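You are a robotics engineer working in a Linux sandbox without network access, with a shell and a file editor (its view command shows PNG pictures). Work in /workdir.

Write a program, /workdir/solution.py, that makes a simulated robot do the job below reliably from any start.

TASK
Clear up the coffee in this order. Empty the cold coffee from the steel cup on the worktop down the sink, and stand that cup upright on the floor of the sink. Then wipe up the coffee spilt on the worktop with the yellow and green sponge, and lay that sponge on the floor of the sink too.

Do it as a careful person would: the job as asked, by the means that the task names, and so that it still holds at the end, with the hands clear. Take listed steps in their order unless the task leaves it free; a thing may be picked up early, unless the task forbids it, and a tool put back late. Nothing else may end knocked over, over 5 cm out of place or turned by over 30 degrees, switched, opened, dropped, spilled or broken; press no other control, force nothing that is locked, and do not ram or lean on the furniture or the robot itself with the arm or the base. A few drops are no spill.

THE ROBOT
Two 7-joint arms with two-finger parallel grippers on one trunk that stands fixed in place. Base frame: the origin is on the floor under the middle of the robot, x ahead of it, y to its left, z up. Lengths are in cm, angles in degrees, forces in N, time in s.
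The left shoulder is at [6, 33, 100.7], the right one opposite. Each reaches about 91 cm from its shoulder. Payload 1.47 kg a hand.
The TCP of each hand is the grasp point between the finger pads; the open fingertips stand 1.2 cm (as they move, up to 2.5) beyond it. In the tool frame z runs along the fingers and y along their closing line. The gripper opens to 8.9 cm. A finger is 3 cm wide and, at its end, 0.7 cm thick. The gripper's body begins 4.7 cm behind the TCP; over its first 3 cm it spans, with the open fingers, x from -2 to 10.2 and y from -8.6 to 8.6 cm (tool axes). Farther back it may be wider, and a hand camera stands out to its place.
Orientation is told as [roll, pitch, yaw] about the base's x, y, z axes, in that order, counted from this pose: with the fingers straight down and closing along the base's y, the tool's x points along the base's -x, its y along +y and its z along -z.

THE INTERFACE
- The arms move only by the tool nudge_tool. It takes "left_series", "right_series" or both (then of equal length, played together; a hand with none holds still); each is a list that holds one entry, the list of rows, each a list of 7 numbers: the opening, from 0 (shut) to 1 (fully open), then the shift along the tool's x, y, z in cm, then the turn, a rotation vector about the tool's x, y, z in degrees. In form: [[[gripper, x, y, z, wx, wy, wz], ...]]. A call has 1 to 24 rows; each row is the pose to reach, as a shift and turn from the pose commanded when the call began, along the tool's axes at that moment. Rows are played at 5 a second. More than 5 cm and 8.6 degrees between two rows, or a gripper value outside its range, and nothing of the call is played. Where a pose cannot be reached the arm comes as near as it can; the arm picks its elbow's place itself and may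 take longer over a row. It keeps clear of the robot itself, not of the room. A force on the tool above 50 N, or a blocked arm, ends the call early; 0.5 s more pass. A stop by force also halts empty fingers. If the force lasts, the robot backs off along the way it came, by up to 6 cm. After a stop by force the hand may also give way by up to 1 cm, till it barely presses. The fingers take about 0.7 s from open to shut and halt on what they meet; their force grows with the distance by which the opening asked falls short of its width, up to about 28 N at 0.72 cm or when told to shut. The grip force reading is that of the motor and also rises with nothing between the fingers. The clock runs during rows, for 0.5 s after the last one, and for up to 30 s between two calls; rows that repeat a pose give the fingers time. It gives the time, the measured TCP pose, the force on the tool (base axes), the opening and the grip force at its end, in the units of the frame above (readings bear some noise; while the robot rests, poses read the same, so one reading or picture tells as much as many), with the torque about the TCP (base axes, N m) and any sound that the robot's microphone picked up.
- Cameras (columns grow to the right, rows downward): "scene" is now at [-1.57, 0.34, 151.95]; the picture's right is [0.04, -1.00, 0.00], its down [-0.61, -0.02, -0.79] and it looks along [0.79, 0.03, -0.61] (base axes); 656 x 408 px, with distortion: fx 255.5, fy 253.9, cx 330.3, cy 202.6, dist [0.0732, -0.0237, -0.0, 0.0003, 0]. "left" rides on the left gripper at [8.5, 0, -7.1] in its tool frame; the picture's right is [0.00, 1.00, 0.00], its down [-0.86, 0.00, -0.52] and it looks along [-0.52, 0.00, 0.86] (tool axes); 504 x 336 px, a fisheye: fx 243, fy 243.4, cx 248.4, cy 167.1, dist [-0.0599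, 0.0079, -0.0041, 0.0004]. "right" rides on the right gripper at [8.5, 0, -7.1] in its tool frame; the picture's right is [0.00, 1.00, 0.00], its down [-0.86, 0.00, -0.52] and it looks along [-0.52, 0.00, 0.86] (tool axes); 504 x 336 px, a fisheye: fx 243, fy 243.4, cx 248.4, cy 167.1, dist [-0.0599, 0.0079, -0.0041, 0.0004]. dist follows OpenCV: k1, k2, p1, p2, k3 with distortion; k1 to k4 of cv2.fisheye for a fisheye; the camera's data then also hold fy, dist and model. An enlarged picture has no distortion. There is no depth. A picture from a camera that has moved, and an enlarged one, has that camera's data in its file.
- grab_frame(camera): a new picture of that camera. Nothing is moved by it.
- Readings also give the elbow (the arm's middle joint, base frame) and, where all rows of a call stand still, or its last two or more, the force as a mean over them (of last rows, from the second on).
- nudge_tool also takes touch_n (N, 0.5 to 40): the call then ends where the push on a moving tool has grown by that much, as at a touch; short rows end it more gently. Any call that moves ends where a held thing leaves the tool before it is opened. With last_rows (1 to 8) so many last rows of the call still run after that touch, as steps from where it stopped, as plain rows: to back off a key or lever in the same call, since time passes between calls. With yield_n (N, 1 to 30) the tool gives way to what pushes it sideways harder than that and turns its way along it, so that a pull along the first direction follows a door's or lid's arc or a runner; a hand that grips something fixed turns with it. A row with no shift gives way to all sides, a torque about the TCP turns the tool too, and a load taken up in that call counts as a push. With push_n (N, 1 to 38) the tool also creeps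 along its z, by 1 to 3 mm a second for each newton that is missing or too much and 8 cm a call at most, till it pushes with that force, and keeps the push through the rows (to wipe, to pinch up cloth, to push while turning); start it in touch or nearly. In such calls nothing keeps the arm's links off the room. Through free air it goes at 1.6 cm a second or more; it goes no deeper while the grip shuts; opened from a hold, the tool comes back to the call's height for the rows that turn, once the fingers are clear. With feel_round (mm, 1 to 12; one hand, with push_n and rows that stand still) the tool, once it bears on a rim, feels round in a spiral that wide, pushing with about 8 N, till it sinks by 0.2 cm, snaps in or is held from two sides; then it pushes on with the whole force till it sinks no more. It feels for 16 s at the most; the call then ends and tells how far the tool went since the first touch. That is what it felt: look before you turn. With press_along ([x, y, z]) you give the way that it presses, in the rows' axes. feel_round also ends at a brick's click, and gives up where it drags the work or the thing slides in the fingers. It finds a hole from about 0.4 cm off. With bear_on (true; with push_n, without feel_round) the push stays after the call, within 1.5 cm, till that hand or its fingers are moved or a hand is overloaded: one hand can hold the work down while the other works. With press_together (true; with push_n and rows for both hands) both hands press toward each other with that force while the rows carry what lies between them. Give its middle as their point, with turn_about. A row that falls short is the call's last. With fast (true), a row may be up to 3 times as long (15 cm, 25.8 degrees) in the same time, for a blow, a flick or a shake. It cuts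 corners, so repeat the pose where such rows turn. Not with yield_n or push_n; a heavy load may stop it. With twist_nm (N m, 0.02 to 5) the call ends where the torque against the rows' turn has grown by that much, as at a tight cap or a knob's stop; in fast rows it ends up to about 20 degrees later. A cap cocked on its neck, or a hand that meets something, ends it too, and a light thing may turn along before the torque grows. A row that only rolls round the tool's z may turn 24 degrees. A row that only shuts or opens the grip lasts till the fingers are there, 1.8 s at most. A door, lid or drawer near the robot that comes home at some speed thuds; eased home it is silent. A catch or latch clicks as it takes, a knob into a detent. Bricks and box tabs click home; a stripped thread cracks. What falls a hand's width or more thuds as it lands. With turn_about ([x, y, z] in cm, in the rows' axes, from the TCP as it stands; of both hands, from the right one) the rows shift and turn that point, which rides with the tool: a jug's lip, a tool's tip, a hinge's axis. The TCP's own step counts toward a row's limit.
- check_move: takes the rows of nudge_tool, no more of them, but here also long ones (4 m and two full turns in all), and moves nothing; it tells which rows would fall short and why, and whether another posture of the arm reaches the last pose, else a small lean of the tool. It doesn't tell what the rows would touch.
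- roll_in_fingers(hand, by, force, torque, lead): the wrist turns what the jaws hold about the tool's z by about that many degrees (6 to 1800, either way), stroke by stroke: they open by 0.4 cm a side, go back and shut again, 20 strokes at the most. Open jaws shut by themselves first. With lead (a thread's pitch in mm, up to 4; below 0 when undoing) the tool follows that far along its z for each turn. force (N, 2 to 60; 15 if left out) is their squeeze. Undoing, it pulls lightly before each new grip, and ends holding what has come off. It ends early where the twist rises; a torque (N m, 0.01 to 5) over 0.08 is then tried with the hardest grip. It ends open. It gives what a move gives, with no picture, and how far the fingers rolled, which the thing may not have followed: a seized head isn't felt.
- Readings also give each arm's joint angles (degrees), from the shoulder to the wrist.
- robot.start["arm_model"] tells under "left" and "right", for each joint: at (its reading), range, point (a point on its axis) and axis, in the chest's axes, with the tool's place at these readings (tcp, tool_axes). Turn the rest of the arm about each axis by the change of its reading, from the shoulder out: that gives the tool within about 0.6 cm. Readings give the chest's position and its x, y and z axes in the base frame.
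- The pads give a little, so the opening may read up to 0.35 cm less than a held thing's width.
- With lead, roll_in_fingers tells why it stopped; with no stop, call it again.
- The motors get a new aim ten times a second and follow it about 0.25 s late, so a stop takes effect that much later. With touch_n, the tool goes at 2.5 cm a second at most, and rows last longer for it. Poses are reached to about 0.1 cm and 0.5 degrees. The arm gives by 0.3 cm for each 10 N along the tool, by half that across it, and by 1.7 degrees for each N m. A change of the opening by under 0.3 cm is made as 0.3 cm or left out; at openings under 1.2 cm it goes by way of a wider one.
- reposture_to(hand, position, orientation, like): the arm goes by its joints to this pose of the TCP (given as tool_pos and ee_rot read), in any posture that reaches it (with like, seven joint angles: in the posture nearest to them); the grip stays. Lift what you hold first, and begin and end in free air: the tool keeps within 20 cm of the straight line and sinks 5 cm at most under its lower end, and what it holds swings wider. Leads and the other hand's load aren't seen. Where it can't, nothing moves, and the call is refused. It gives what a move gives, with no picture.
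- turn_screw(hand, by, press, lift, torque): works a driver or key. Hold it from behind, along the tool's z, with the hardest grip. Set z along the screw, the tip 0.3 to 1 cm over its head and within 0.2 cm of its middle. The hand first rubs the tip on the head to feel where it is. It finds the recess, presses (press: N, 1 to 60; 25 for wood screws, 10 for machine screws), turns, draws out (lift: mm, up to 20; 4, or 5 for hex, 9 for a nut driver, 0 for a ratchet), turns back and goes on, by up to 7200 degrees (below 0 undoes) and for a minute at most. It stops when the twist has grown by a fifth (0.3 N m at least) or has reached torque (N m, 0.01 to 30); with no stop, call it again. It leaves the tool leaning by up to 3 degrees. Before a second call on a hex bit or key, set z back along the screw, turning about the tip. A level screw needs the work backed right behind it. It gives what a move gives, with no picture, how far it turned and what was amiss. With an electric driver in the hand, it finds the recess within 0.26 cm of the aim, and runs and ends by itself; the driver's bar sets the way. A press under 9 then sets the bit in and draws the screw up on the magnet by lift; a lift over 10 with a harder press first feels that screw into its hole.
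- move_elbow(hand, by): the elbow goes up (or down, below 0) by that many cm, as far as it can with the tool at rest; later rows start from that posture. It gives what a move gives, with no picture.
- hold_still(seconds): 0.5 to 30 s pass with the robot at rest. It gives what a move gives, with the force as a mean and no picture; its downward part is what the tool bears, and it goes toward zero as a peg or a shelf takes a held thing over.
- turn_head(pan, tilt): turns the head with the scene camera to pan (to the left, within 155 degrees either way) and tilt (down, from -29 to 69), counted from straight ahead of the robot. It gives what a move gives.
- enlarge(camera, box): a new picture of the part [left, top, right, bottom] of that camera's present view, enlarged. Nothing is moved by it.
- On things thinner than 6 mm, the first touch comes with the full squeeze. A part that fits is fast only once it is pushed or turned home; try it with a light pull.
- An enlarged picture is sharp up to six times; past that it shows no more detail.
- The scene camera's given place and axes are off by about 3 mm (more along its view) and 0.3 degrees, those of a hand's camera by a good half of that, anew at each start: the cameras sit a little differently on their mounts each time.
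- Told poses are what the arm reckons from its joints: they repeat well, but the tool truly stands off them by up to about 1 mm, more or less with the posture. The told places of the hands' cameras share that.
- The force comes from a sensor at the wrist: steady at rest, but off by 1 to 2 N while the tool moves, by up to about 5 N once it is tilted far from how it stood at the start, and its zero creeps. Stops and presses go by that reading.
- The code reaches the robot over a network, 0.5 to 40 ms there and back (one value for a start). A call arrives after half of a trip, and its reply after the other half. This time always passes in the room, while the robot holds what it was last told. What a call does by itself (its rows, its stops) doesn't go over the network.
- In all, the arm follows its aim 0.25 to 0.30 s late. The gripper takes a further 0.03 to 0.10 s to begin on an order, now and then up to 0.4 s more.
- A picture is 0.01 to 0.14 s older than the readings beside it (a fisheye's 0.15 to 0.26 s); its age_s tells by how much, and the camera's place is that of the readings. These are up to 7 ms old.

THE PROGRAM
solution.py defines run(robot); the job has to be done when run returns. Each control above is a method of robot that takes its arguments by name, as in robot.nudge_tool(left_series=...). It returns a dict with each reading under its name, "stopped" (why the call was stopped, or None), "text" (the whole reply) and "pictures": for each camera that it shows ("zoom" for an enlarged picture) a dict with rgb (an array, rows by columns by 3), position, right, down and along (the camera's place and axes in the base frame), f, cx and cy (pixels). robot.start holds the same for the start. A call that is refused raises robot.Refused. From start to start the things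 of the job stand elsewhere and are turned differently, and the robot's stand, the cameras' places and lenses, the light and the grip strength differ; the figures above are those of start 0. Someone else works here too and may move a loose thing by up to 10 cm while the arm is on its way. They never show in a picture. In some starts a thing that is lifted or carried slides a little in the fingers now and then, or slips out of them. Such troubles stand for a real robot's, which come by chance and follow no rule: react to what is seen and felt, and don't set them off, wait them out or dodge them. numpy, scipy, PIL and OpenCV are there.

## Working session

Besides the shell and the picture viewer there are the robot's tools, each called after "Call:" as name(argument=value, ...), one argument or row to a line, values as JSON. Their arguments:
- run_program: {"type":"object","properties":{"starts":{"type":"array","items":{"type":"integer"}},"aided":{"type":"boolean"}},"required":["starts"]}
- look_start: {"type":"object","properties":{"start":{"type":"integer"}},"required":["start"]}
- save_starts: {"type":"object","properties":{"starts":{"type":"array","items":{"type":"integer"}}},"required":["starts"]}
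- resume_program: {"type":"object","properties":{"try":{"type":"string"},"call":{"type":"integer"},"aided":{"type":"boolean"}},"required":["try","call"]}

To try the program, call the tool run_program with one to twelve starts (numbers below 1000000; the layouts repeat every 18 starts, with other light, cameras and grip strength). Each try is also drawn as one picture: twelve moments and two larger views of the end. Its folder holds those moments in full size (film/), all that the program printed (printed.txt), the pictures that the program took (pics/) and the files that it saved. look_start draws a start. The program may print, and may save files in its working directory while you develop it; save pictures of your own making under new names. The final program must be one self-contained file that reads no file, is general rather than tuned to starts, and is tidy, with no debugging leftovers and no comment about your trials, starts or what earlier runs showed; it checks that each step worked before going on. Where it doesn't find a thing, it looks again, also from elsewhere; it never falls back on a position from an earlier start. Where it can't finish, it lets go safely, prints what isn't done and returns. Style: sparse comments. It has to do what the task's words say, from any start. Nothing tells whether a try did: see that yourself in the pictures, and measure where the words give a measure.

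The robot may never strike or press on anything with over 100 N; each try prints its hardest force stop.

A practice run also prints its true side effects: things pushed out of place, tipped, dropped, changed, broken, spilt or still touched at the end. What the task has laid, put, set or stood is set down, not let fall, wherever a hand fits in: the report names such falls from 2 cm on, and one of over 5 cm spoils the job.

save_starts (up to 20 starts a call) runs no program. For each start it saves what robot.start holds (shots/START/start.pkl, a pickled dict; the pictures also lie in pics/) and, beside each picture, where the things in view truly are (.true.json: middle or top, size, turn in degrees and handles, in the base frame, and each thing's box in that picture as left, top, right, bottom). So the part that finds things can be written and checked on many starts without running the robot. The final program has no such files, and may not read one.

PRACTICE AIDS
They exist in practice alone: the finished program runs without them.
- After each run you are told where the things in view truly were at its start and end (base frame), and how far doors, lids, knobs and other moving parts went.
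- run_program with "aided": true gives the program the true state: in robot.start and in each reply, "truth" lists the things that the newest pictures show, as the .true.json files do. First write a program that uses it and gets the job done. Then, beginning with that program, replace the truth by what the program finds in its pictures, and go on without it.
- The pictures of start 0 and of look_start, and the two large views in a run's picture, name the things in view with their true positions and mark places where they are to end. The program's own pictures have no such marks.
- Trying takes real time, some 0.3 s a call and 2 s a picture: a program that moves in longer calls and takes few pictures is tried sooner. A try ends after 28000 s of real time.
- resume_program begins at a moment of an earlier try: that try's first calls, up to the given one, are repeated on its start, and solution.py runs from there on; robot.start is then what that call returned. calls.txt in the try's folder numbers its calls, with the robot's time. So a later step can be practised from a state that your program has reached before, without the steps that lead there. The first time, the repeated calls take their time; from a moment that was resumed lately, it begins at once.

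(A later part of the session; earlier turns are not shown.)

View /workdir/v/a.png

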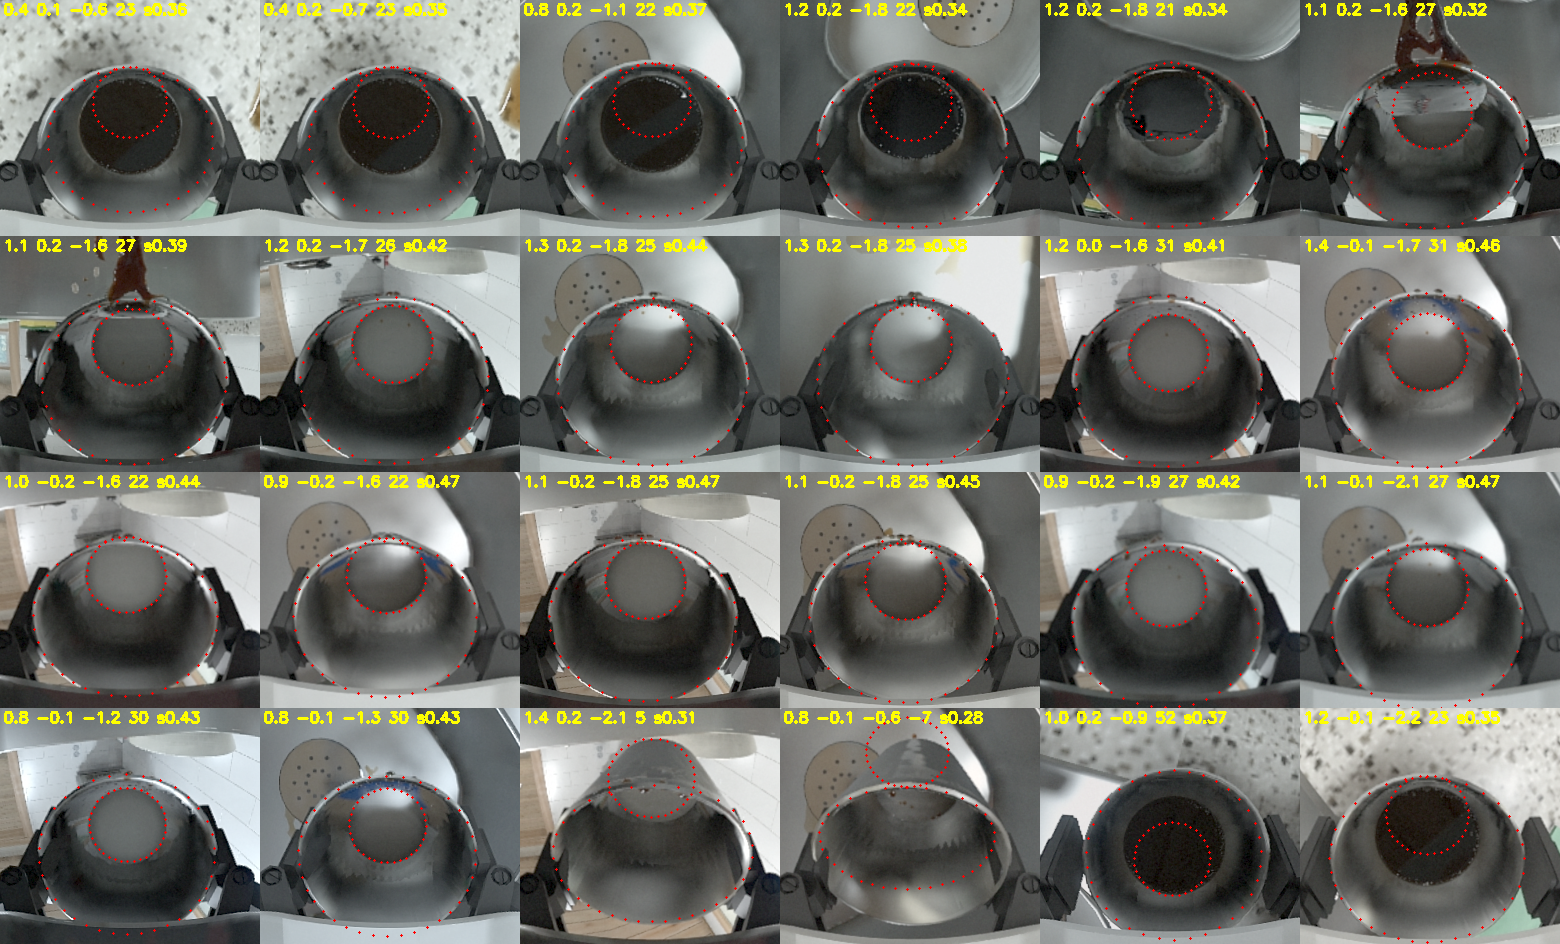

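```bash
cd /workdir; cat dev/build.sh; wc -l dev/p*.py; cat dev/p1_geom.py dev/p4_arm.py
```

```text
#!/bin/bash
# build.sh [final]
cd /workdir/dev
cat p1_geom.py p2_see.py p3_see.py p4_arm.py p5_job.py > full.py
if [ "$1" = final ]; then grep -v '# DBG' full.py | cat -s | python3 -c "
import sys,re
t=sys.stdin.read()
t=re.sub(r'\n\n(?=(def |class |EMPTY))', '\n\n\n', t)
sys.stdout.write(t)" > ../solution.py; else cp full.py ../solution.py; fi
python3 -m py_compile ../solution.py && wc -l ../solution.py; rm -rf ../__pycache__
  164 dev/p1_geom.py
   73 dev/p2_see.py
   57 dev/p3_see.py
  147 dev/p4_arm.py
  366 dev/p5_job.py
   18 dev/plan1.py
    9 dev/plan2.py
   13 dev/plan3.py
   18 dev/plan4.py
  865 total
"""Empty the steel cup down the sink and stand it there, wipe up the spill, lay the sponge in the sink.

Lengths are in cm and angles in degrees, in the base frame unless said otherwise.
"""
import cv2
import numpy as np
from scipy import ndimage
from scipy.spatial.transform import Rotation, Slerp

WORKTOP, SINK_FLOOR = 88.0, 70.2
BASIN = (-16.3, 16.3, -33.9, 33.9)   # front, back, right and left edge, from the basin's middle
FLANGE = (-19.6, 24.0, -38.4, 38.4)
CUP_RADIUS, CUP_HEIGHT, CUP_FOOT = 3.55, 7.5, 2.4
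SPONGE = (9.0, 6.0, 3.2)
CUP_GRASP, SPONGE_GRASP = 5.5, 3.1   # height of the TCP over what they rest on
CUP_LEAN = 30
HOVER, NEAR = 11.5, 4.8              # heights over a grasp from which the hand looks
LEEWAY = ((2.5, 2.5, 1, 15), (1, 1, 1, 8), (0.8, 0.8, 1, 10))   # misaim borne at each of the three looks

X, Y, Z = np.eye(3)
REST = np.diag([-1.0, 1.0, -1.0])
def dbg(*a):  # DBG
    with open("log.txt", "a") as f: print(*a, file=f)  # DBG


class Failed(Exception):
    pass


class Slipped(Failed):
    pass


class OutOfReach(Failed):
    pass


def turn(axis, angle):
    return Rotation.from_rotvec(np.radians(angle) * np.asarray(axis, float)).as_matrix()


def aim(heading, lean=0.0):
    """Fingers down, swung by `lean` toward `heading`; the hand's camera is on the heading's side."""
    return turn(Z, heading) @ turn(Y, -lean) @ np.diag([1.0, -1.0, -1.0])


def angle_between(a, b):
    return np.degrees(Rotation.from_matrix(a.T @ b).magnitude())


def backed(pose, rise):
    """The pose drawn back along its fingers till it stands so much higher."""
    position, rotation = pose
    return position + rotation[:, 2] * rise / rotation[2, 2], rotation


def at(xy, z):
    return np.array([xy[0], xy[1], z], float)


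def bearing(vector):
    return np.degrees(np.arctan2(vector[1], vector[0]))


def gap(a, b):
    return np.hypot(a[0] - b[0], a[1] - b[1])


class View:
    """A picture with its camera's model."""

    def __init__(self, picture):
        self.rgb = np.asarray(picture["rgb"], np.float32)
        self.position = np.array(picture["position"], float)
        self.axes = np.array([picture[k] for k in ("right", "down", "along")], float)
        self.focal = np.array([picture["f"], picture.get("fy", picture["f"])])
        self.middle = np.array([picture["cx"], picture["cy"]])
        self.dist = np.array(picture.get("dist", np.zeros(5)), float)
        self.fisheye = picture.get("model") == "fisheye"
        self.usable = np.ones(self.rgb.shape[:2], np.uint8)
        if self.fisheye:
            rows, cols = np.indices(self.usable.shape)
            self.usable[np.hypot(cols - self.middle[0], rows - self.middle[1]) > 0.98 * self.focal[0]] = 0
            self.usable[int(0.9 * len(rows)):] = 0   # the gripper's body

    def project(self, points):
        x, y, z = np.moveaxis((np.asarray(points, float) - self.position) @ self.axes.T, -1, 0)
        k = self.dist
        if self.fisheye:
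            off = np.hypot(x, y) + 1e-9
            angle = np.minimum(np.arctan2(off, z), 1.5)
            scale = angle * np.polyval([k[3], k[2], k[1], k[0], 1], angle ** 2) / off
        else:
            z = np.maximum(z, 1e-3)
            scale = np.polyval([k[4], k[1], k[0], 1], np.minimum((x * x + y * y) / z ** 2, 3.0)) / z
        return np.stack([x * scale, y * scale], -1) * self.focal + self.middle


class Plan:
    """A view redrawn to scale on a plane through `middle`, spanned by the first two of `axes`."""

    def __init__(self, view, middle, half, cell, axes=np.eye(3)):
        along = [np.arange(-h, h + cell / 2, cell) for h in np.broadcast_to(half, 2)]
        self.cell = cell
        self.points = middle + along[0][:, None, None] * axes[:, 0] + along[1][None, :, None] * axes[:, 1]
        pixels = np.clip(view.project(self.points), -9, 9999).astype(np.float32)
        self.rgb = cv2.remap(view.rgb, pixels, None, cv2.INTER_LINEAR, borderMode=cv2.BORDER_REPLICATE)
        self.seen = cv2.remap(view.usable, pixels, None, cv2.INTER_NEAREST) > 0

    def disc(self, radius):
        size = 2 * max(1, round(radius / self.cell)) + 1
        return cv2.getStructuringElement(cv2.MORPH_ELLIPSE, (size, size))

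    def blur(self, image, sigma):
        return cv2.GaussianBlur(image.astype(np.float32), (0, 0), sigma / self.cell)

    def shade(self):
        return np.log(self.rgb.mean(2) + 10)

    def colour(self):
        """Logs of red to green and of blue to green, zero on the picture's prevailing grey."""
        logs = np.log(self.blur(self.rgb, self.cell) + 6)
        tint = logs[..., [0, 2]] - logs[..., [1]]
        grey = self.seen & (np.abs(tint).max(2) < 0.2) & (self.rgb.max(2) < 250) & (self.rgb.min(2) > 40)
        if grey.sum() > 50:
            tint -= np.median(tint[grey], axis=0)
        return tint[..., 0], tint[..., 1]

    def patches(self, mask, least):
        """The connected parts of a mask that cover at least so many square cm."""
        labels, count = ndimage.label(mask & self.seen)
        sizes = np.bincount(labels.ravel(), minlength=count + 1) * self.cell ** 2
        return [labels == k for k in range(1, count + 1) if sizes[k] >= least]

    def area(self, mask):
        return mask.sum() * self.cell ** 2


def ring_scores(plan, radius, sharpness):
    """How well the edges round each cell follow a circle, light or dark: about 0 to 1."""
    du, dv = np.gradient(plan.blur(plan.shade(), sharpness), plan.cell)
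    size = np.hypot(du, dv) + 1e-9
    weight = plan.seen / (size * (size + 0.03 / sharpness))
    n = int((radius + 3 * sharpness) / plan.cell) + 1
    u, v = np.mgrid[-n:n + 1, -n:n + 1] * plan.cell
    off = np.hypot(u, v) + 1e-9
    ring = np.exp(-0.5 * ((off - radius) / sharpness) ** 2)
    ring /= ring.sum()

    def spread(image, kernel):
        return cv2.filter2D(image.astype(np.float32), -1, kernel.astype(np.float32), borderType=cv2.BORDER_CONSTANT)

    fit = (spread(weight * (du * du - dv * dv), ring * (u * u - v * v) / off ** 2)
           + spread(weight * 2 * du * dv, ring * 2 * u * v / off ** 2))
    return fit / np.maximum(spread(plan.seen, ring), 0.7)


def peaks(plan, scores, count, apart=3.0):
    scores, found = scores.copy(), []
    for _ in range(count):
        best = np.unravel_index(scores.argmax(), scores.shape)
        found.append((float(scores[best]), plan.points[best]))
        scores[np.linalg.norm(plan.points - plan.points[best], axis=2) < apart] = -9
    return found


class Arm:
    def __init__(self, robot, hand):
        self.robot, self.hand, self.reading = robot, hand, robot.start
        self.side = 1 if hand == "left" else -1
        self.grip, self.load = 1.0, None
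        model = robot.start["arm_model"][hand]
        chest, frame = np.array(robot.start["chest position"]), np.array(robot.start["chest axes"])
        self.zero, self.limits = np.array(model["at"]), np.array(model["range"])
        self.pivots, self.axes = chest + model["point"] @ frame, model["axis"] @ frame
        self.tool = chest + model["tcp"] @ frame, (model["tool_axes"] @ frame).T

    def read(self, name):
        return np.array(self.reading[f"{self.hand}_{name}"], float)

    @property
    def position(self):
        return self.read("tool_pos")

    @property
    def rotation(self):
        return Rotation.from_euler("xyz", self.read("ee_rot"), degrees=True).as_matrix() @ REST

    @property
    def pose(self):
        return self.position, self.rotation

    def toward(self, point):
        return bearing(point[:2] - self.pivots[0, :2])

    def forward(self, joints):
        """The tool's pose, and each joint's pivot and axis."""
        spin, shift, pivots, axes = np.eye(3), np.zeros(3), [], []
        turns = Rotation.from_rotvec(self.axes * np.radians(joints - self.zero)[:, None]).as_matrix()
        for pivot, axis, step in zip(self.pivots, self.axes, turns):
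            pivots.append(spin @ pivot + shift)
            axes.append(spin @ axis)
            shift = shift + spin @ (pivot - step @ pivot)
            spin = spin @ step
        return spin @ self.tool[0] + shift, spin @ self.tool[1], np.array(pivots), np.array(axes)

    def posture(self, pose):
        """Joint angles for a pose with the elbow up and well bent, or None."""
        toward = self.toward(pose[0])
        roll = (bearing(pose[1][:, 0]) - toward + 180) % 360 - 180
        joints = np.array([-self.side * toward, 10, 0, 90, 0, 70, self.side * roll])
        for _ in range(60):
            position, rotation, pivots, axes = self.forward(joints)
            error = np.r_[pose[0] - position, 20 * Rotation.from_matrix(pose[1] @ rotation.T).as_rotvec()]
            if np.linalg.norm(error) < 0.05:
                return joints if joints[3] > 45 else None
            slope = np.vstack([np.cross(axes, position - pivots).T, 20 * axes.T])
            change = np.degrees(slope.T @ np.linalg.solve(slope @ slope.T + np.eye(6), error))
            joints = np.clip(joints + change / max(1, np.abs(change).max() / 15), *(self.limits + (2, -2)).T)
        return None

    def reaches(self, *poses):
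        return all(self.posture(pose) is not None for pose in poses)

    def look(self):
        return View(self.robot.grab_frame(camera=self.hand)["pictures"][self.hand])

    def swing(self, pose):
        """Goes through free air by the joints."""
        joints = self.posture(pose)
        if joints is None:
            raise Failed(f"the {self.hand} arm does not reach")
        orientation = Rotation.from_matrix(pose[1] @ REST).as_euler("xyz", degrees=True)
        self.reading = self.robot.reposture_to(hand=self.hand, position=pose[0].tolist(),
                                               orientation=orientation.tolist(), like=joints.tolist())
        self.log("swing")  # DBG
        self.check_arrival(pose[0])

    def log(self, what):  # DBG
        dbg(f"{self.reading['clock']:.1f} {self.hand[0]} {what}", self.position.round(1), self.read("joint angles").round().astype(int), "F", self.read("force"), "o", self.read("opening"), self.read("grip_force"), "STOP " + self.reading["stopped"] if self.reading["stopped"] else "", self.reading.get("sound") or "")  # DBG

    def check_arrival(self, position):
        if np.linalg.norm(self.position - position) > 2:
            raise Failed(f"the {self.hand} arm was held up")

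    def feels_load(self):
        return self.read("opening") > 3 and self.read("grip_force") > 2.5

    def play(self, positions, rotations, **options):
        position, rotation = self.pose
        rows = np.c_[np.full(len(positions), self.grip), (positions - position) @ rotation,
                     Rotation.from_matrix(rotation.T @ rotations).as_rotvec(degrees=True)]
        self.reading = self.robot.nudge_tool(**{f"{self.hand}_series": [rows.tolist()]}, **options)
        self.log(f"{len(rows)} {options or ''}")  # DBG
        if self.load and not self.feels_load():
            load, self.load = self.load, None
            raise Slipped(f"the {load} slipped out of the fingers")

    def follow(self, poses, step, degrees, gentle=False, **options):
        """Runs along straight legs through the poses; False if it was stopped on the way."""
        positions, rotations = zip(self.pose, *poses)
        legs = [max(np.linalg.norm(b - a) / step, angle_between(r, s) / degrees, 1e-3)
                for a, b, r, s in zip(positions, positions[1:], rotations, rotations[1:])]
        marks = np.cumsum([0] + legs)
        count = int(np.ceil(marks[-1] * (1.5 if gentle else 1)))
        calls = -(-count // 24)
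        share = np.linspace(0, 1, -(-count // calls) + 1)[1:]
        if gentle:
            share = share ** 2 * (3 - 2 * share)
        for call in range(calls):
            times = np.minimum((call + share) / calls, 1) * marks[-1]
            points = np.transpose([np.interp(times, marks, axis) for axis in np.transpose(positions)])
            self.play(points, Slerp(marks, Rotation.from_matrix(rotations))(times).as_matrix(), **options)
            if self.reading["stopped"] or ("touch_n" in options and np.linalg.norm(self.position - points[-1]) > 0.35):
                return False
        return True

    def move(self, *poses, step=3.5, degrees=7.0, **options):
        for _ in range(2):
            if self.follow(poses, step, degrees, **options):
                break
            poses = poses[np.argmin([np.linalg.norm(p - self.position) for p, _ in poses]):]
        self.check_arrival(poses[-1][0])

    def feel(self, pose, force, step=0.5):
        """Goes toward a pose till it touches something; tells how far short it stopped."""
        self.follow([pose], step, 3.0, touch_n=force)
        return np.linalg.norm(self.position - pose[0])

    def set_grip(self, grip):
        self.grip = grip
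        self.play(self.position[None], self.rotation[None])

    def set_down(self, height):
        """Lowers the load till it rests, which is due with the TCP at this height, and lets go."""
        position, rotation = self.pose
        if position[2] > height + 4:
            self.feel((at(position, height + 3), rotation), 6)
        for force in (3, 6):
            self.feel((at(position, height - 2.5), rotation), force, step=0.3)
            if self.position[2] < height + 1.2:
                break
        self.release()

    def release(self):
        self.load = None
        self.set_grip(1.0)

    def back_off(self, height):
        if self.position[2] < height - 0.5:
            self.move(backed(self.pose, height - self.position[2]), step=2.5)
```

```bash
cd /workdir; cat dev/p5_job.py
```

```text
EMPTY, STAND = "empty the cup down the sink", "stand the cup in the sink"
WIPE, LAY = "wipe up the spill", "lay the sponge in the sink"


class Job:
    def __init__(self, robot):
        self.robot = robot
        self.left, self.right = Arm(robot, "left"), Arm(robot, "right")
        self.to_do = [EMPTY, STAND, WIPE, LAY]
        self.sink = self.head = self.spills = None

    def do(self):
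        self.park(self.right)
        self.park(self.left)
        self.locate_sink()
        self.persist(self.clear_cup)
        self.persist(self.clear_spill)

    def persist(self, step, tries=5):
        for remaining in reversed(range(tries)):
            try:
                return step()
            except Failed as trouble:
                if not remaining:
                    raise
                print(f"Trying again: {trouble}.")
                dbg("RETRY", trouble)  # DBG
                self.let_go()

    def let_go(self):
        """Sets down whatever is held and takes both hands away."""
        for arm in (self.left, self.right):
            if arm.load and self.sink.holds(arm.position, -4):
                self.put_in_sink(arm)
            elif arm.load:
                arm.set_down(WORKTOP + (CUP_GRASP if arm.load == "cup" else SPONGE_GRASP))
            elif arm.grip < 1:
                arm.release()
            self.park(arm)

    def park(self, arm):
        rest = np.array([29.0, 59 * arm.side, 120]), aim(45 * arm.side, 10)
        if np.linalg.norm(arm.position - rest[0]) < 1:
            return
        if self.sink and self.sink.holds(arm.position):
            arm.back_off(WORKTOP + 7)
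            arm.move((self.sink.point(-19, self.sink.local(arm.position)[1], WORKTOP + 22), arm.rotation))
        elif self.sink:
            arm.back_off(WORKTOP + 16)
            arm.move(self.gate(arm))
        arm.swing(rest)

    def gate(self, arm):
        """Over the worktop's front edge: the arm swings no farther out than this, for the tap's sake."""
        if arm is self.left:
            return self.sink.pose(-24, -21, WORKTOP + 25, -30, 35)
        return self.sink.pose(-20, -62, WORKTOP + 25, 10, 22)

    def locate_sink(self):
        for pan, tilt in ((-8, 40), (12, 44), (-20, 36)):
            self.robot.turn_head(pan=pan, tilt=tilt)
            self.head = View(self.robot.grab_frame(camera="scene")["pictures"]["scene"])
            score, sink = find_sink(self.head, (66, 28), (18, 24), np.arange(-6, 6.1, 1.5))
            dbg("sink", round(score, 2), sink.middle, sink.yaw)  # DBG
            if score > 0.45:
                self.sink = sink
                return
        raise Failed("the sink was not found")

    def zoom(self, points):
        pixels = self.head.project(points).reshape(-1, 2)
        size = self.head.usable.shape[::-1]
        box = np.r_[np.maximum(pixels.min(0), 0), np.minimum(pixels.max(0), size)]
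        return View(self.robot.enlarge(camera="scene", box=box.astype(int).tolist())["pictures"]["zoom"])

    def worktop_views(self):
        """Pictures of the worktop right of the sink: by the head, then by the right hand from above."""
        yield self.zoom([self.sink.point(x, y, WORKTOP + z) for x in (-24, 30) for y in (-25, -96) for z in (0, 8)])
        for x, y in ((-14, -48), (-14, -72), (-3, -52)):
            self.right.swing(self.gate(self.right))
            self.right.move(self.sink.pose(x, y, WORKTOP + 27, 0, 35))
            yield self.right.look()

    def close_in(self, arm, thing, approach, find):
        """Steps down round a thing, aiming anew at each look, and starts over if the thing has moved."""
        stage = 0
        for _ in range(12):
            poses = approach(thing)
            if stage < 2:
                arm.move(poses[stage])
            arrived = stage < 2 or arm.feel(poses[2], 4) < 0.8
            seen = find(arm.look(), thing)
            dbg("  seen", stage, None if seen is None else seen.round(1))  # DBG
            if seen is None and stage == 0:
                return None
            if seen is not None and arrived and np.all(np.abs(seen - thing) < LEEWAY[stage][:len(seen)]):
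                stage += 1
            else:
                arm.back_off(poses[0][0][2])
                stage = 0
            if stage == 3:
                return seen
            thing = thing if seen is None else seen
        raise Failed("the fingers could not be set round it")

    def sink_place(self, arm):
        """The way to the place in the sink where this arm sets its load down."""
        if arm is self.left:
            return [self.sink.pose(-5.5, -5, WORKTOP + 2, -60, CUP_LEAN), self.sink.pose(-4.8, 0, WORKTOP, -80, CUP_LEAN)]
        for x, y, heading, lean in ((-6.5, -21.5, 30, 0), (-5.5, -21.5, 40, 8), (-5, -21.5, 42, 15), (-4.8, -23, 42, 15)):
            above, below = (self.sink.pose(x, y, z, heading, lean) for z in (WORKTOP + 6, SINK_FLOOR + SPONGE_GRASP))
            if arm.reaches(above, below):
                break
        return [above]

    def put_in_sink(self, arm):
        if arm.position[2] > WORKTOP:
            arm.move(*self.sink_place(arm))
        arm.set_down(SINK_FLOOR + (CUP_GRASP if arm.load == "cup" else SPONGE_GRASP))

    def clear_cup(self):
        arm = self.take_cup()
        if arm is self.right:
            self.bring_cup_nearer()
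        self.carry_cup_to_sink()
        self.empty_cup()
        self.stand_cup()

    def cup_approach(self, arm, rim):
        grasp = at(rim, rim[2] - CUP_HEIGHT + CUP_GRASP)
        for lean in (CUP_LEAN,) if arm is self.left else (20, 30, 40, 48):
            pose = grasp, aim(arm.toward(rim), lean)
            poses = [backed(pose, HOVER), backed(pose, NEAR), pose]
            if arm.reaches(*poses):
                return poses
        raise OutOfReach("the cup is out of reach")

    def grasp_cup(self, arm, rim):
        """Takes the cup if it is seen round this place."""
        self.cup_approach(arm, rim)
        self.park(self.left if arm is self.right else self.right)
        arm.swing(self.gate(arm))
        if self.close_in(arm, rim, lambda seen: self.cup_approach(arm, seen),
                         lambda view, near: cup_from_above(view, near, WORKTOP, 12)) is None:
            self.park(arm)
            return False
        arm.set_grip(0.0)
        if not (arm.feels_load() and 6 < arm.read("opening") < 7.7):
            raise Failed("the cup is not in the fingers")
        arm.load = "cup"
        arm.move((arm.position + 2 * Z, arm.rotation), step=1, gentle=True)
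        return True

    def take_cup(self):
        """Finds and lifts the cup, with the left hand where that reaches; tells with which."""
        middle = self.sink.point(1, -53, WORKTOP)
        for view in self.worktop_views():
            if view.fisheye:
                rims = [cup_from_above(view, middle, WORKTOP, 26)]
            else:
                rims = cup_candidates(view, middle, (27, 25))[:3]
            dbg("cups", [None if r is None else r.round(1) for r in rims])  # DBG
            for rim in (r for r in rims if r is not None):
                for arm in (self.left, self.right):
                    try:
                        if self.grasp_cup(arm, rim):
                            return arm
                        break
                    except OutOfReach:
                        self.park(arm)
        raise Failed("the cup was not found within reach")

    def bring_cup_nearer(self):
        """The right hand stands the cup beside the sink, where the left one takes it."""
        arm = self.right
        spots = [self.sink.point(x, y, WORKTOP) for y in (-43, -47) for x in (-2, -4, -6)]
        spots = [s for s in spots if self.left.reaches((s + CUP_GRASP * Z - 1.5 * Y, aim(self.left.toward(s), CUP_LEAN)))]
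        if not spots:
            raise Failed("there is no place that both hands reach")
        view = self.zoom([s + 12 * d for s in spots for d in (X, Y, -X, -Y)])
        spot = next((s for s in spots if is_bare(view, s, CUP_FOOT + 1)), spots[0])
        self.draw_cup_forward(arm)
        swung = turn(Z, arm.toward(spot) - bearing(arm.rotation[:, 0])) @ arm.rotation
        arm.move((at(spot, arm.position[2]), swung), step=2, gentle=True)
        arm.set_down(WORKTOP + CUP_GRASP)
        arm.back_off(WORKTOP + 16)
        if not self.grasp_cup(self.left, spot + CUP_HEIGHT * Z):
            raise Failed("the cup is not where it was stood")

    def draw_cup_forward(self, arm):
        """Clear of what stands at the back of the worktop."""
        x, y, z = self.sink.local(arm.position)
        if x > 3:
            arm.move((self.sink.point(0, y, z), arm.rotation), step=2, gentle=True)

    def carry_cup_to_sink(self):
        arm = self.left
        self.draw_cup_forward(arm)
        arm.move(self.sink.pose(-6, -23, arm.position[2], -35, CUP_LEAN), step=2, gentle=True)

    def empty_cup(self):
        """Swings the hand round the cup and tips it to the left, low over the drain and clear of the tap."""
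        arm = self.left
        swing = [self.sink.pose(-6, -23, WORKTOP + 3, -35 + 145 * t, CUP_LEAN * (1 - t) ** 2) for t in np.linspace(0, 1, 10)]
        tip = [self.sink.pose(x, -24, WORKTOP + z, 110, lean)
               for x, z, lean in ((-5.5, -1, -25), (-3.5, -2, -45), (-2.5, -1.5, -60), (-1.5, 1, -75), (-1, 3, -82))]
        way = swing + tip

        def come_back():
            reached = int(np.argmin([angle_between(arm.rotation, rotation) for _, rotation in way]))
            arm.move(*way[reached::-1])

        for _ in range(3):
            try:
                arm.move(way[0], step=1.5, gentle=True)
                arm.move(*swing[1:], degrees=6)
                arm.move(*tip, degrees=3)
                self.robot.hold_still(seconds=2)
                arm.look()  # DBG
                come_back()
            except Failed:
                come_back()
                raise
            if not holds_coffee(arm.look(), arm.position - CUP_GRASP * Z):
                return self.done(EMPTY)
        raise Failed("coffee stays in the cup")

    def stand_cup(self):
        arm = self.left
        self.put_in_sink(arm)
        place = arm.position
        arm.back_off(WORKTOP + 3)
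        if cup_from_above(arm.look(), place, SINK_FLOOR, 8) is None:
            raise Failed("the cup is not seen standing in the sink")
        self.done(STAND)
        self.park(arm)

    def clear_spill(self):
        if self.spills is None:
            self.spills = self.locate_spills()
        self.take_sponge()
        while self.spills:
            self.wipe_up(self.spills[0])
            self.spills.pop(0)
        self.done(WIPE)
        self.lay_sponge()

    def locate_spills(self):
        for view in self.worktop_views():
            spills = find_spills(view, self.sink)
            dbg("spills", [(s.min(0)[:2].round(1), s.max(0)[:2].round(1)) for s in spills])  # DBG
            if spills:
                return spills
        raise Failed("the spill was not found")

    def sponge_approach(self, sponge):
        arm, grasp = self.right, at(sponge, sponge[2] + SPONGE_GRASP)
        toward = arm.toward(grasp)
        for lean in (0, 10, 20, 30, 40):
            pose, farther = ((grasp, aim(toward, tilt) @ aim(toward).T @ aim(sponge[3])) for tilt in (lean, lean + 12))
            poses = [backed(farther, HOVER), backed(pose, NEAR), pose]
            if arm.reaches(*poses):
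                return poses
        raise OutOfReach("the sponge is out of reach")

    def grasp_sponge(self, sponge):
        """Takes the sponge across its width if it is seen round this place."""
        arm = self.right

        def facing(seen, usual):
            if seen is not None:
                seen[3] = usual + (seen[3] - usual + 90) % 180 - 90
            return seen

        def find(view, near):
            return facing(find_sponge(view, near, near[2], 12), np.clip(near[3], 40, 65))

        if self.close_in(arm, facing(sponge, 55), self.sponge_approach, find) is None:
            return False
        arm.set_grip(0.45)
        if not arm.feels_load():
            raise Failed("the sponge is not in the fingers")
        arm.load = "sponge"
        arm.move((arm.position + 2 * Z, arm.rotation), step=1)
        return True

    def take_sponge(self):
        arm = self.right
        for view in self.worktop_views():
            sponge = find_sponge(view, self.sink.point(0, -64, WORKTOP), WORKTOP, (20, 28))
            dbg("sponge", None if sponge is None else sponge.round(1))  # DBG
            if sponge is not None:
                arm.swing(self.gate(arm))
                if self.grasp_sponge(sponge):
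                    break
                self.park(arm)
        else:
            raise Failed("the sponge was not found")
        if angle_between(arm.rotation, aim(bearing(arm.rotation[:, 0]))) > 5:
            # Taken at a slant from afar: it is laid nearer and taken again from straight above.
            nearer = at(arm.pivots[0], arm.position[2]) + 63 * turn(Z, arm.toward(arm.position)) @ X
            arm.move((nearer, arm.rotation), step=2)
            arm.set_down(WORKTOP + SPONGE_GRASP)
            arm.back_off(WORKTOP + SPONGE_GRASP + HOVER)
            if not self.grasp_sponge(np.r_[at(nearer, WORKTOP), bearing(arm.rotation[:, 0])]):
                raise Failed("the sponge is not where it was laid")

    def wipe_up(self, spill):
        arm, stain = self.right, spill
        low, high = spill.min(0), spill.max(0)
        aside = np.array([(low[0] + high[0]) / 2, low[1] - 10, WORKTOP + 5.5])
        corners = [(x, y, WORKTOP) for x in (low[0] - 8, high[0] + 8) for y in (low[1] - 8, high[1] + 8)]
        for least_tint in (0.02, 0.02, 0.025, 0.03, 0.04, 0.05):
            self.wipe(stain)
            arm.move((at(arm.position, aside[2]), aim(0)), (aside, aim(0)))
            stain = find_film(self.zoom(corners), spill, least_tint)
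            arm.look()  # DBG
            if not len(stain):
                return
        raise Failed("coffee stays on the worktop")

    def wipe(self, stain):
        """Slow strokes to and fro in overlapping lanes, pressing lightly."""
        arm = self.right
        (front, right, _), (back, left, _) = stain.min(0), stain.max(0)
        spare = max(back - front - 5, 0)
        lanes = (front + back) / 2 + np.linspace(-spare, spare, int(np.ceil(spare / 4)) + 1) / 2
        start = lanes[0], right - 2
        arm.move((at(start, WORKTOP + SPONGE_GRASP + 2), aim(0)))
        if arm.feel((at(start, WORKTOP + 1.5), aim(0)), 4, step=0.3) < 0.2:
            raise Failed("the sponge does not bear on the worktop")
        for lane in lanes:
            for y in (left + 0.5, right - 1):
                height = arm.position[2]
                arm.move((np.array([lane, arm.position[1], height]), aim(0)), (np.array([lane, y, height]), aim(0)),
                         step=0.65, push_n=7)

    def lay_sponge(self):
        arm = self.right
        arm.move(self.sink.pose(-9, -38, WORKTOP + 5.5, 20, 0))
        self.put_in_sink(arm)
        place = arm.position
        arm.back_off(WORKTOP + 3)
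        if find_sponge(arm.look(), place, SINK_FLOOR, 6) is None:
            raise Failed("the sponge is not seen lying in the sink")
        self.done(LAY)
        self.park(arm)

    def done(self, step):
        if step in self.to_do:
            self.to_do.remove(step)


def run(robot):
    job = Job(robot)
    try:
        job.do()
    except (Failed, robot.Refused) as trouble:
        print(f"Stopped: {trouble}.")
        try:
            job.let_go()
        except (Failed, robot.Refused) as more:
            print(f"The hands could not be cleared: {more}.")
    print("Not done: " + ", ".join(job.to_do) + "." if job.to_do else "All done.")
```

```bash
cd /workdir; cat dev/p2_see.py dev/p3_see.py; cat dev/inhand.py
```

```text
def cup_candidates(view, middle, half):
    """Places of upright cups on the worktop seen from afar, best first: a round rim over a smooth grey wall."""
    plan = Plan(view, at(middle, WORKTOP + CUP_HEIGHT), half, 0.15)
    found = []
    for score, rim in peaks(plan, ring_scores(plan, CUP_RADIUS, 0.15), 12):
        across = turn(Z, bearing(rim - view.position)) @ Y
        wall = Plan(view, at(rim, WORKTOP + 2.2), (2.2, 1.5), 0.1, np.array([across, Z, X]).T)
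        du, dv = np.gradient(wall.blur(wall.shade(), 0.15), wall.cell)
        tint = np.ptp(np.log(wall.rgb.mean((0, 1)) + 6))
        found.append((score - 0.6 * min(np.abs(dv).mean(), 0.5) - 0.3 * max(tint - 0.2, 0), rim))
    return [rim for score, rim in sorted(found, key=lambda f: -f[0]) if score > 0.25]


def cup_from_above(view, near, ground, within):
    """The middle of an upright cup's rim, or None."""
    plan = Plan(view, at(near, ground + CUP_HEIGHT), within + CUP_RADIUS + 1, 0.08)
    scores = ring_scores(plan, CUP_RADIUS, 0.1)
    scores[np.linalg.norm(plan.points[..., :2] - near[:2], axis=2) > within] = 0
    score, rim = peaks(plan, scores, 1)[0]
    dbg("  ring", round(score, 2))  # DBG
    return rim if score > (0.42 if gap(rim, near) < 1.5 else 0.55) else None


class Sink:
    def __init__(self, middle, yaw):
        self.middle, self.yaw = np.array(middle[:2]), yaw

    def point(self, x, y, z):
        return at(self.middle, z) + turn(Z, self.yaw) @ [x, y, 0]

    def pose(self, x, y, z, heading, lean):
        return self.point(x, y, z), aim(heading + self.yaw, lean)

    def local(self, points):
        return (points - at(self.middle, 0)) @ turn(Z, self.yaw)

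    def holds(self, points, margin=0.0):
        x, y, _ = np.moveaxis(self.local(points), -1, 0)
        return (BASIN[0] + margin < x) & (x < BASIN[1] - margin) & (BASIN[2] + margin < y) & (y < BASIN[3] - margin)


def sink_outline():
    """Points on the straight edges of the flange and the basin, each with its outward normal."""
    edges = []
    for (front, back, right, left), corner in ((FLANGE, 2), (BASIN, 7)):
        for y in np.arange(right + corner, left - 10, 1.0):
            edges += [(front, y, -1, 0), (back, y, 1, 0)]
        edges += [(x, right, 0, -1) for x in np.arange(front + corner, back - corner, 0.4)]
    return np.array(edges)


def find_sink(view, near, within, yaws):
    """The sink whose outline best parts the light worktop from the flange and that from the basin."""
    plan = Plan(view, at(near, WORKTOP), np.add(within, (30, 44)), 0.2)
    shade = plan.blur(cv2.morphologyEx(plan.shade(), cv2.MORPH_CLOSE, plan.disc(0.6)), 0.2)
    slope = [np.tanh(g / 0.15) * plan.seen for g in np.gradient(shade, plan.cell)]
    edges, best = sink_outline(), (-1, None)
    half = np.round(np.divide((30, 44), plan.cell)).astype(int)
    inner = (slice(half[0], -half[0]), slice(half[1], -half[1]))
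    for yaw in yaws:
        spin = turn(Z, yaw)[:2, :2]
        cells = np.round(edges[:, :2] @ spin.T / plan.cell).astype(int) + half
        scores = 0
        for axis in (0, 1):
            kernel = np.zeros(2 * half + 1, np.float32)
            np.add.at(kernel, tuple(cells.T), (edges[:, 2:] @ spin.T)[:, axis] / len(edges))
            scores = scores + cv2.matchTemplate(slope[axis].astype(np.float32), kernel, cv2.TM_CCORR)
        top = np.unravel_index(scores.argmax(), scores.shape)
        if scores[top] > best[0]:
            best = (scores[top], Sink(plan.points[inner][top], yaw))
    return best


def holds_coffee(view, foot):
    """Whether the inside of the upright cup with this foot is as dark as coffee."""
    inside = Plan(view, foot + 0.5 * Z, 1.1, 0.1)
    dbg("inside", np.percentile(inside.rgb.mean(2), [10, 50, 80]).round(), np.median(view.rgb))  # DBG
    return np.percentile(inside.rgb.mean(2), 80) < 20


def find_sponge(view, near, ground, within):
    """The sponge as x, y, the height it lies on and the heading of its length, or None."""
    plan = Plan(view, at(near, ground + SPONGE[2]), np.add(within, 6), 0.12)
    red, blue = plan.colour()
    shade = plan.blur(plan.shade(), 0.15)
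    green = (red < -0.16) & (blue < -0.07)
    yellow = (np.abs(red - 0.1) < 0.17) & (blue < -0.4)
    dark = shade < np.median(shade[plan.seen]) - 0.15 if plan.seen.any() else green
    for mask in (green & dark, green, yellow):
        found = []
        for patch in plan.patches(cv2.morphologyEx(mask.astype(np.uint8), cv2.MORPH_OPEN, plan.disc(0.4)) > 0, 30):
            middle, size, heading = cv2.minAreaRect(plan.points[patch][:, :2].astype(np.float32))
            misfit = np.abs(np.sort(size)[::-1] - SPONGE[:2]).max()
            if misfit < 1.6 and plan.area(patch) > 0.75 * size[0] * size[1]:
                found.append((misfit, (*middle, ground, heading + (90 if size[0] < size[1] else 0))))
        if found:
            return np.array(min(found)[1])
    return None


def find_spills(view, sink):
    """The puddles of coffee on the worktop right of the sink, each as its points."""
    plan = Plan(view, sink.point(0, -62, WORKTOP), (22.5, 27), 0.2, turn(Z, sink.yaw))
    red, blue = plan.colour()
    brown = (red > 0.23) & (blue < -0.15)
    return [plan.points[patch] for patch in plan.patches(brown, 1.5)
            if np.median(blue[patch]) < -0.48 and not (patch[-1].any() or patch[:, 0].any())]


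def find_film(view, spill, least_tint):
    """The points on and round a spill where the worktop is still tinted by coffee."""
    low, high = spill.min(0), spill.max(0)
    plan = Plan(view, (low + high) / 2, (high - low)[:2] / 2 + 7, 0.1)
    red, blue = plan.colour()
    shade = plan.shade()
    clear = plan.seen & (shade > plan.blur(shade, 1.0)) & (plan.rgb.max(2) < 252) & (red > -0.08)
    close = np.all((plan.points > low - 2.5) & (plan.points < high + 2.5), axis=2)
    tint = plan.blur((red - blue) * (clear & close), 0.5) / np.maximum(plan.blur(clear & close, 0.5), 0.15)
    if (clear & ~close).any():
        tint -= np.median((red - blue)[clear & ~close])
    dbg("film", np.percentile(tint[close], [5, 50, 95, 99, 100]).round(3))  # DBG
    return plan.points[sum(plan.patches(close & (tint > least_tint), 1.0), np.zeros(close.shape)) > 0]


def is_bare(view, spot, radius):
    plan = Plan(view, at(spot, WORKTOP), 12, 0.2)
    close = np.linalg.norm(plan.points - at(spot, WORKTOP), axis=2) < radius
    return np.mean(np.hypot(*plan.colour())[close] > 0.18) < 0.05
RR,RB,DB,WB=3.62,2.62,7.2,0.4
def cup_in_hand(view, pose):
    gy, gx = np.gradient(cv2.GaussianBlur(np.log(view.rgb.mean(2) + 15), (0, 0), 1.0))
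    edges = (gx + 1j * gy) ** 2 / (gx ** 2 + gy ** 2 + 0.06 ** 2)
    edges *= view.usable
    arc = np.radians(np.arange(0, 360, 7.5))[:, None]

    def fit(guesses, blur):
        field = ndimage.gaussian_filter(edges, blur)
        tilt = np.radians(guesses[:, 3, None, None])
        mouth, ahead = np.sin(tilt) * X - np.cos(tilt) * Z, np.cos(tilt) * X + np.sin(tilt) * Z
        score = 0
        for depth, radius, weight in ((0, RR, 1-WB), (DB, RB, WB)):
            ring = guesses[:, None, :3] - depth * mouth + radius * (np.cos(arc) * ahead + np.sin(arc) * Y)
            pixels = view.project(pose[0] + ring @ pose[1].T) @ (1, 1j)
            along = np.roll(pixels, 1, 1) - np.roll(pixels, -1, 1)
            rows, cols = (np.clip(np.round(p).astype(int), 0, n - 1) for p, n in zip((pixels.imag, pixels.real), field.shape))
            score = score - weight * np.mean((field[rows, cols] * np.conj(along / np.abs(along)) ** 2).real, 1)
        return score

    def grid(middle, half, steps):
        return middle + np.stack(np.meshgrid(*[np.linspace(-h, h, n) for h, n in zip(half, steps)]), -1).reshape(-1, 4)

    guesses = grid((1.0, 0, -0.5, 10), (2.5, 0, 2.25, 51), (26, 1, 19, 35))
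    best = guesses[np.argsort(-fit(guesses, 4))[:24]]
    guesses = np.vstack([grid(g, (0.14, 0.24, 0.16, 2), (5, 7, 5, 3)) for g in best])
    scores = fit(guesses, 1.5)
    return guesses[scores.argmax()], scores.max()
```

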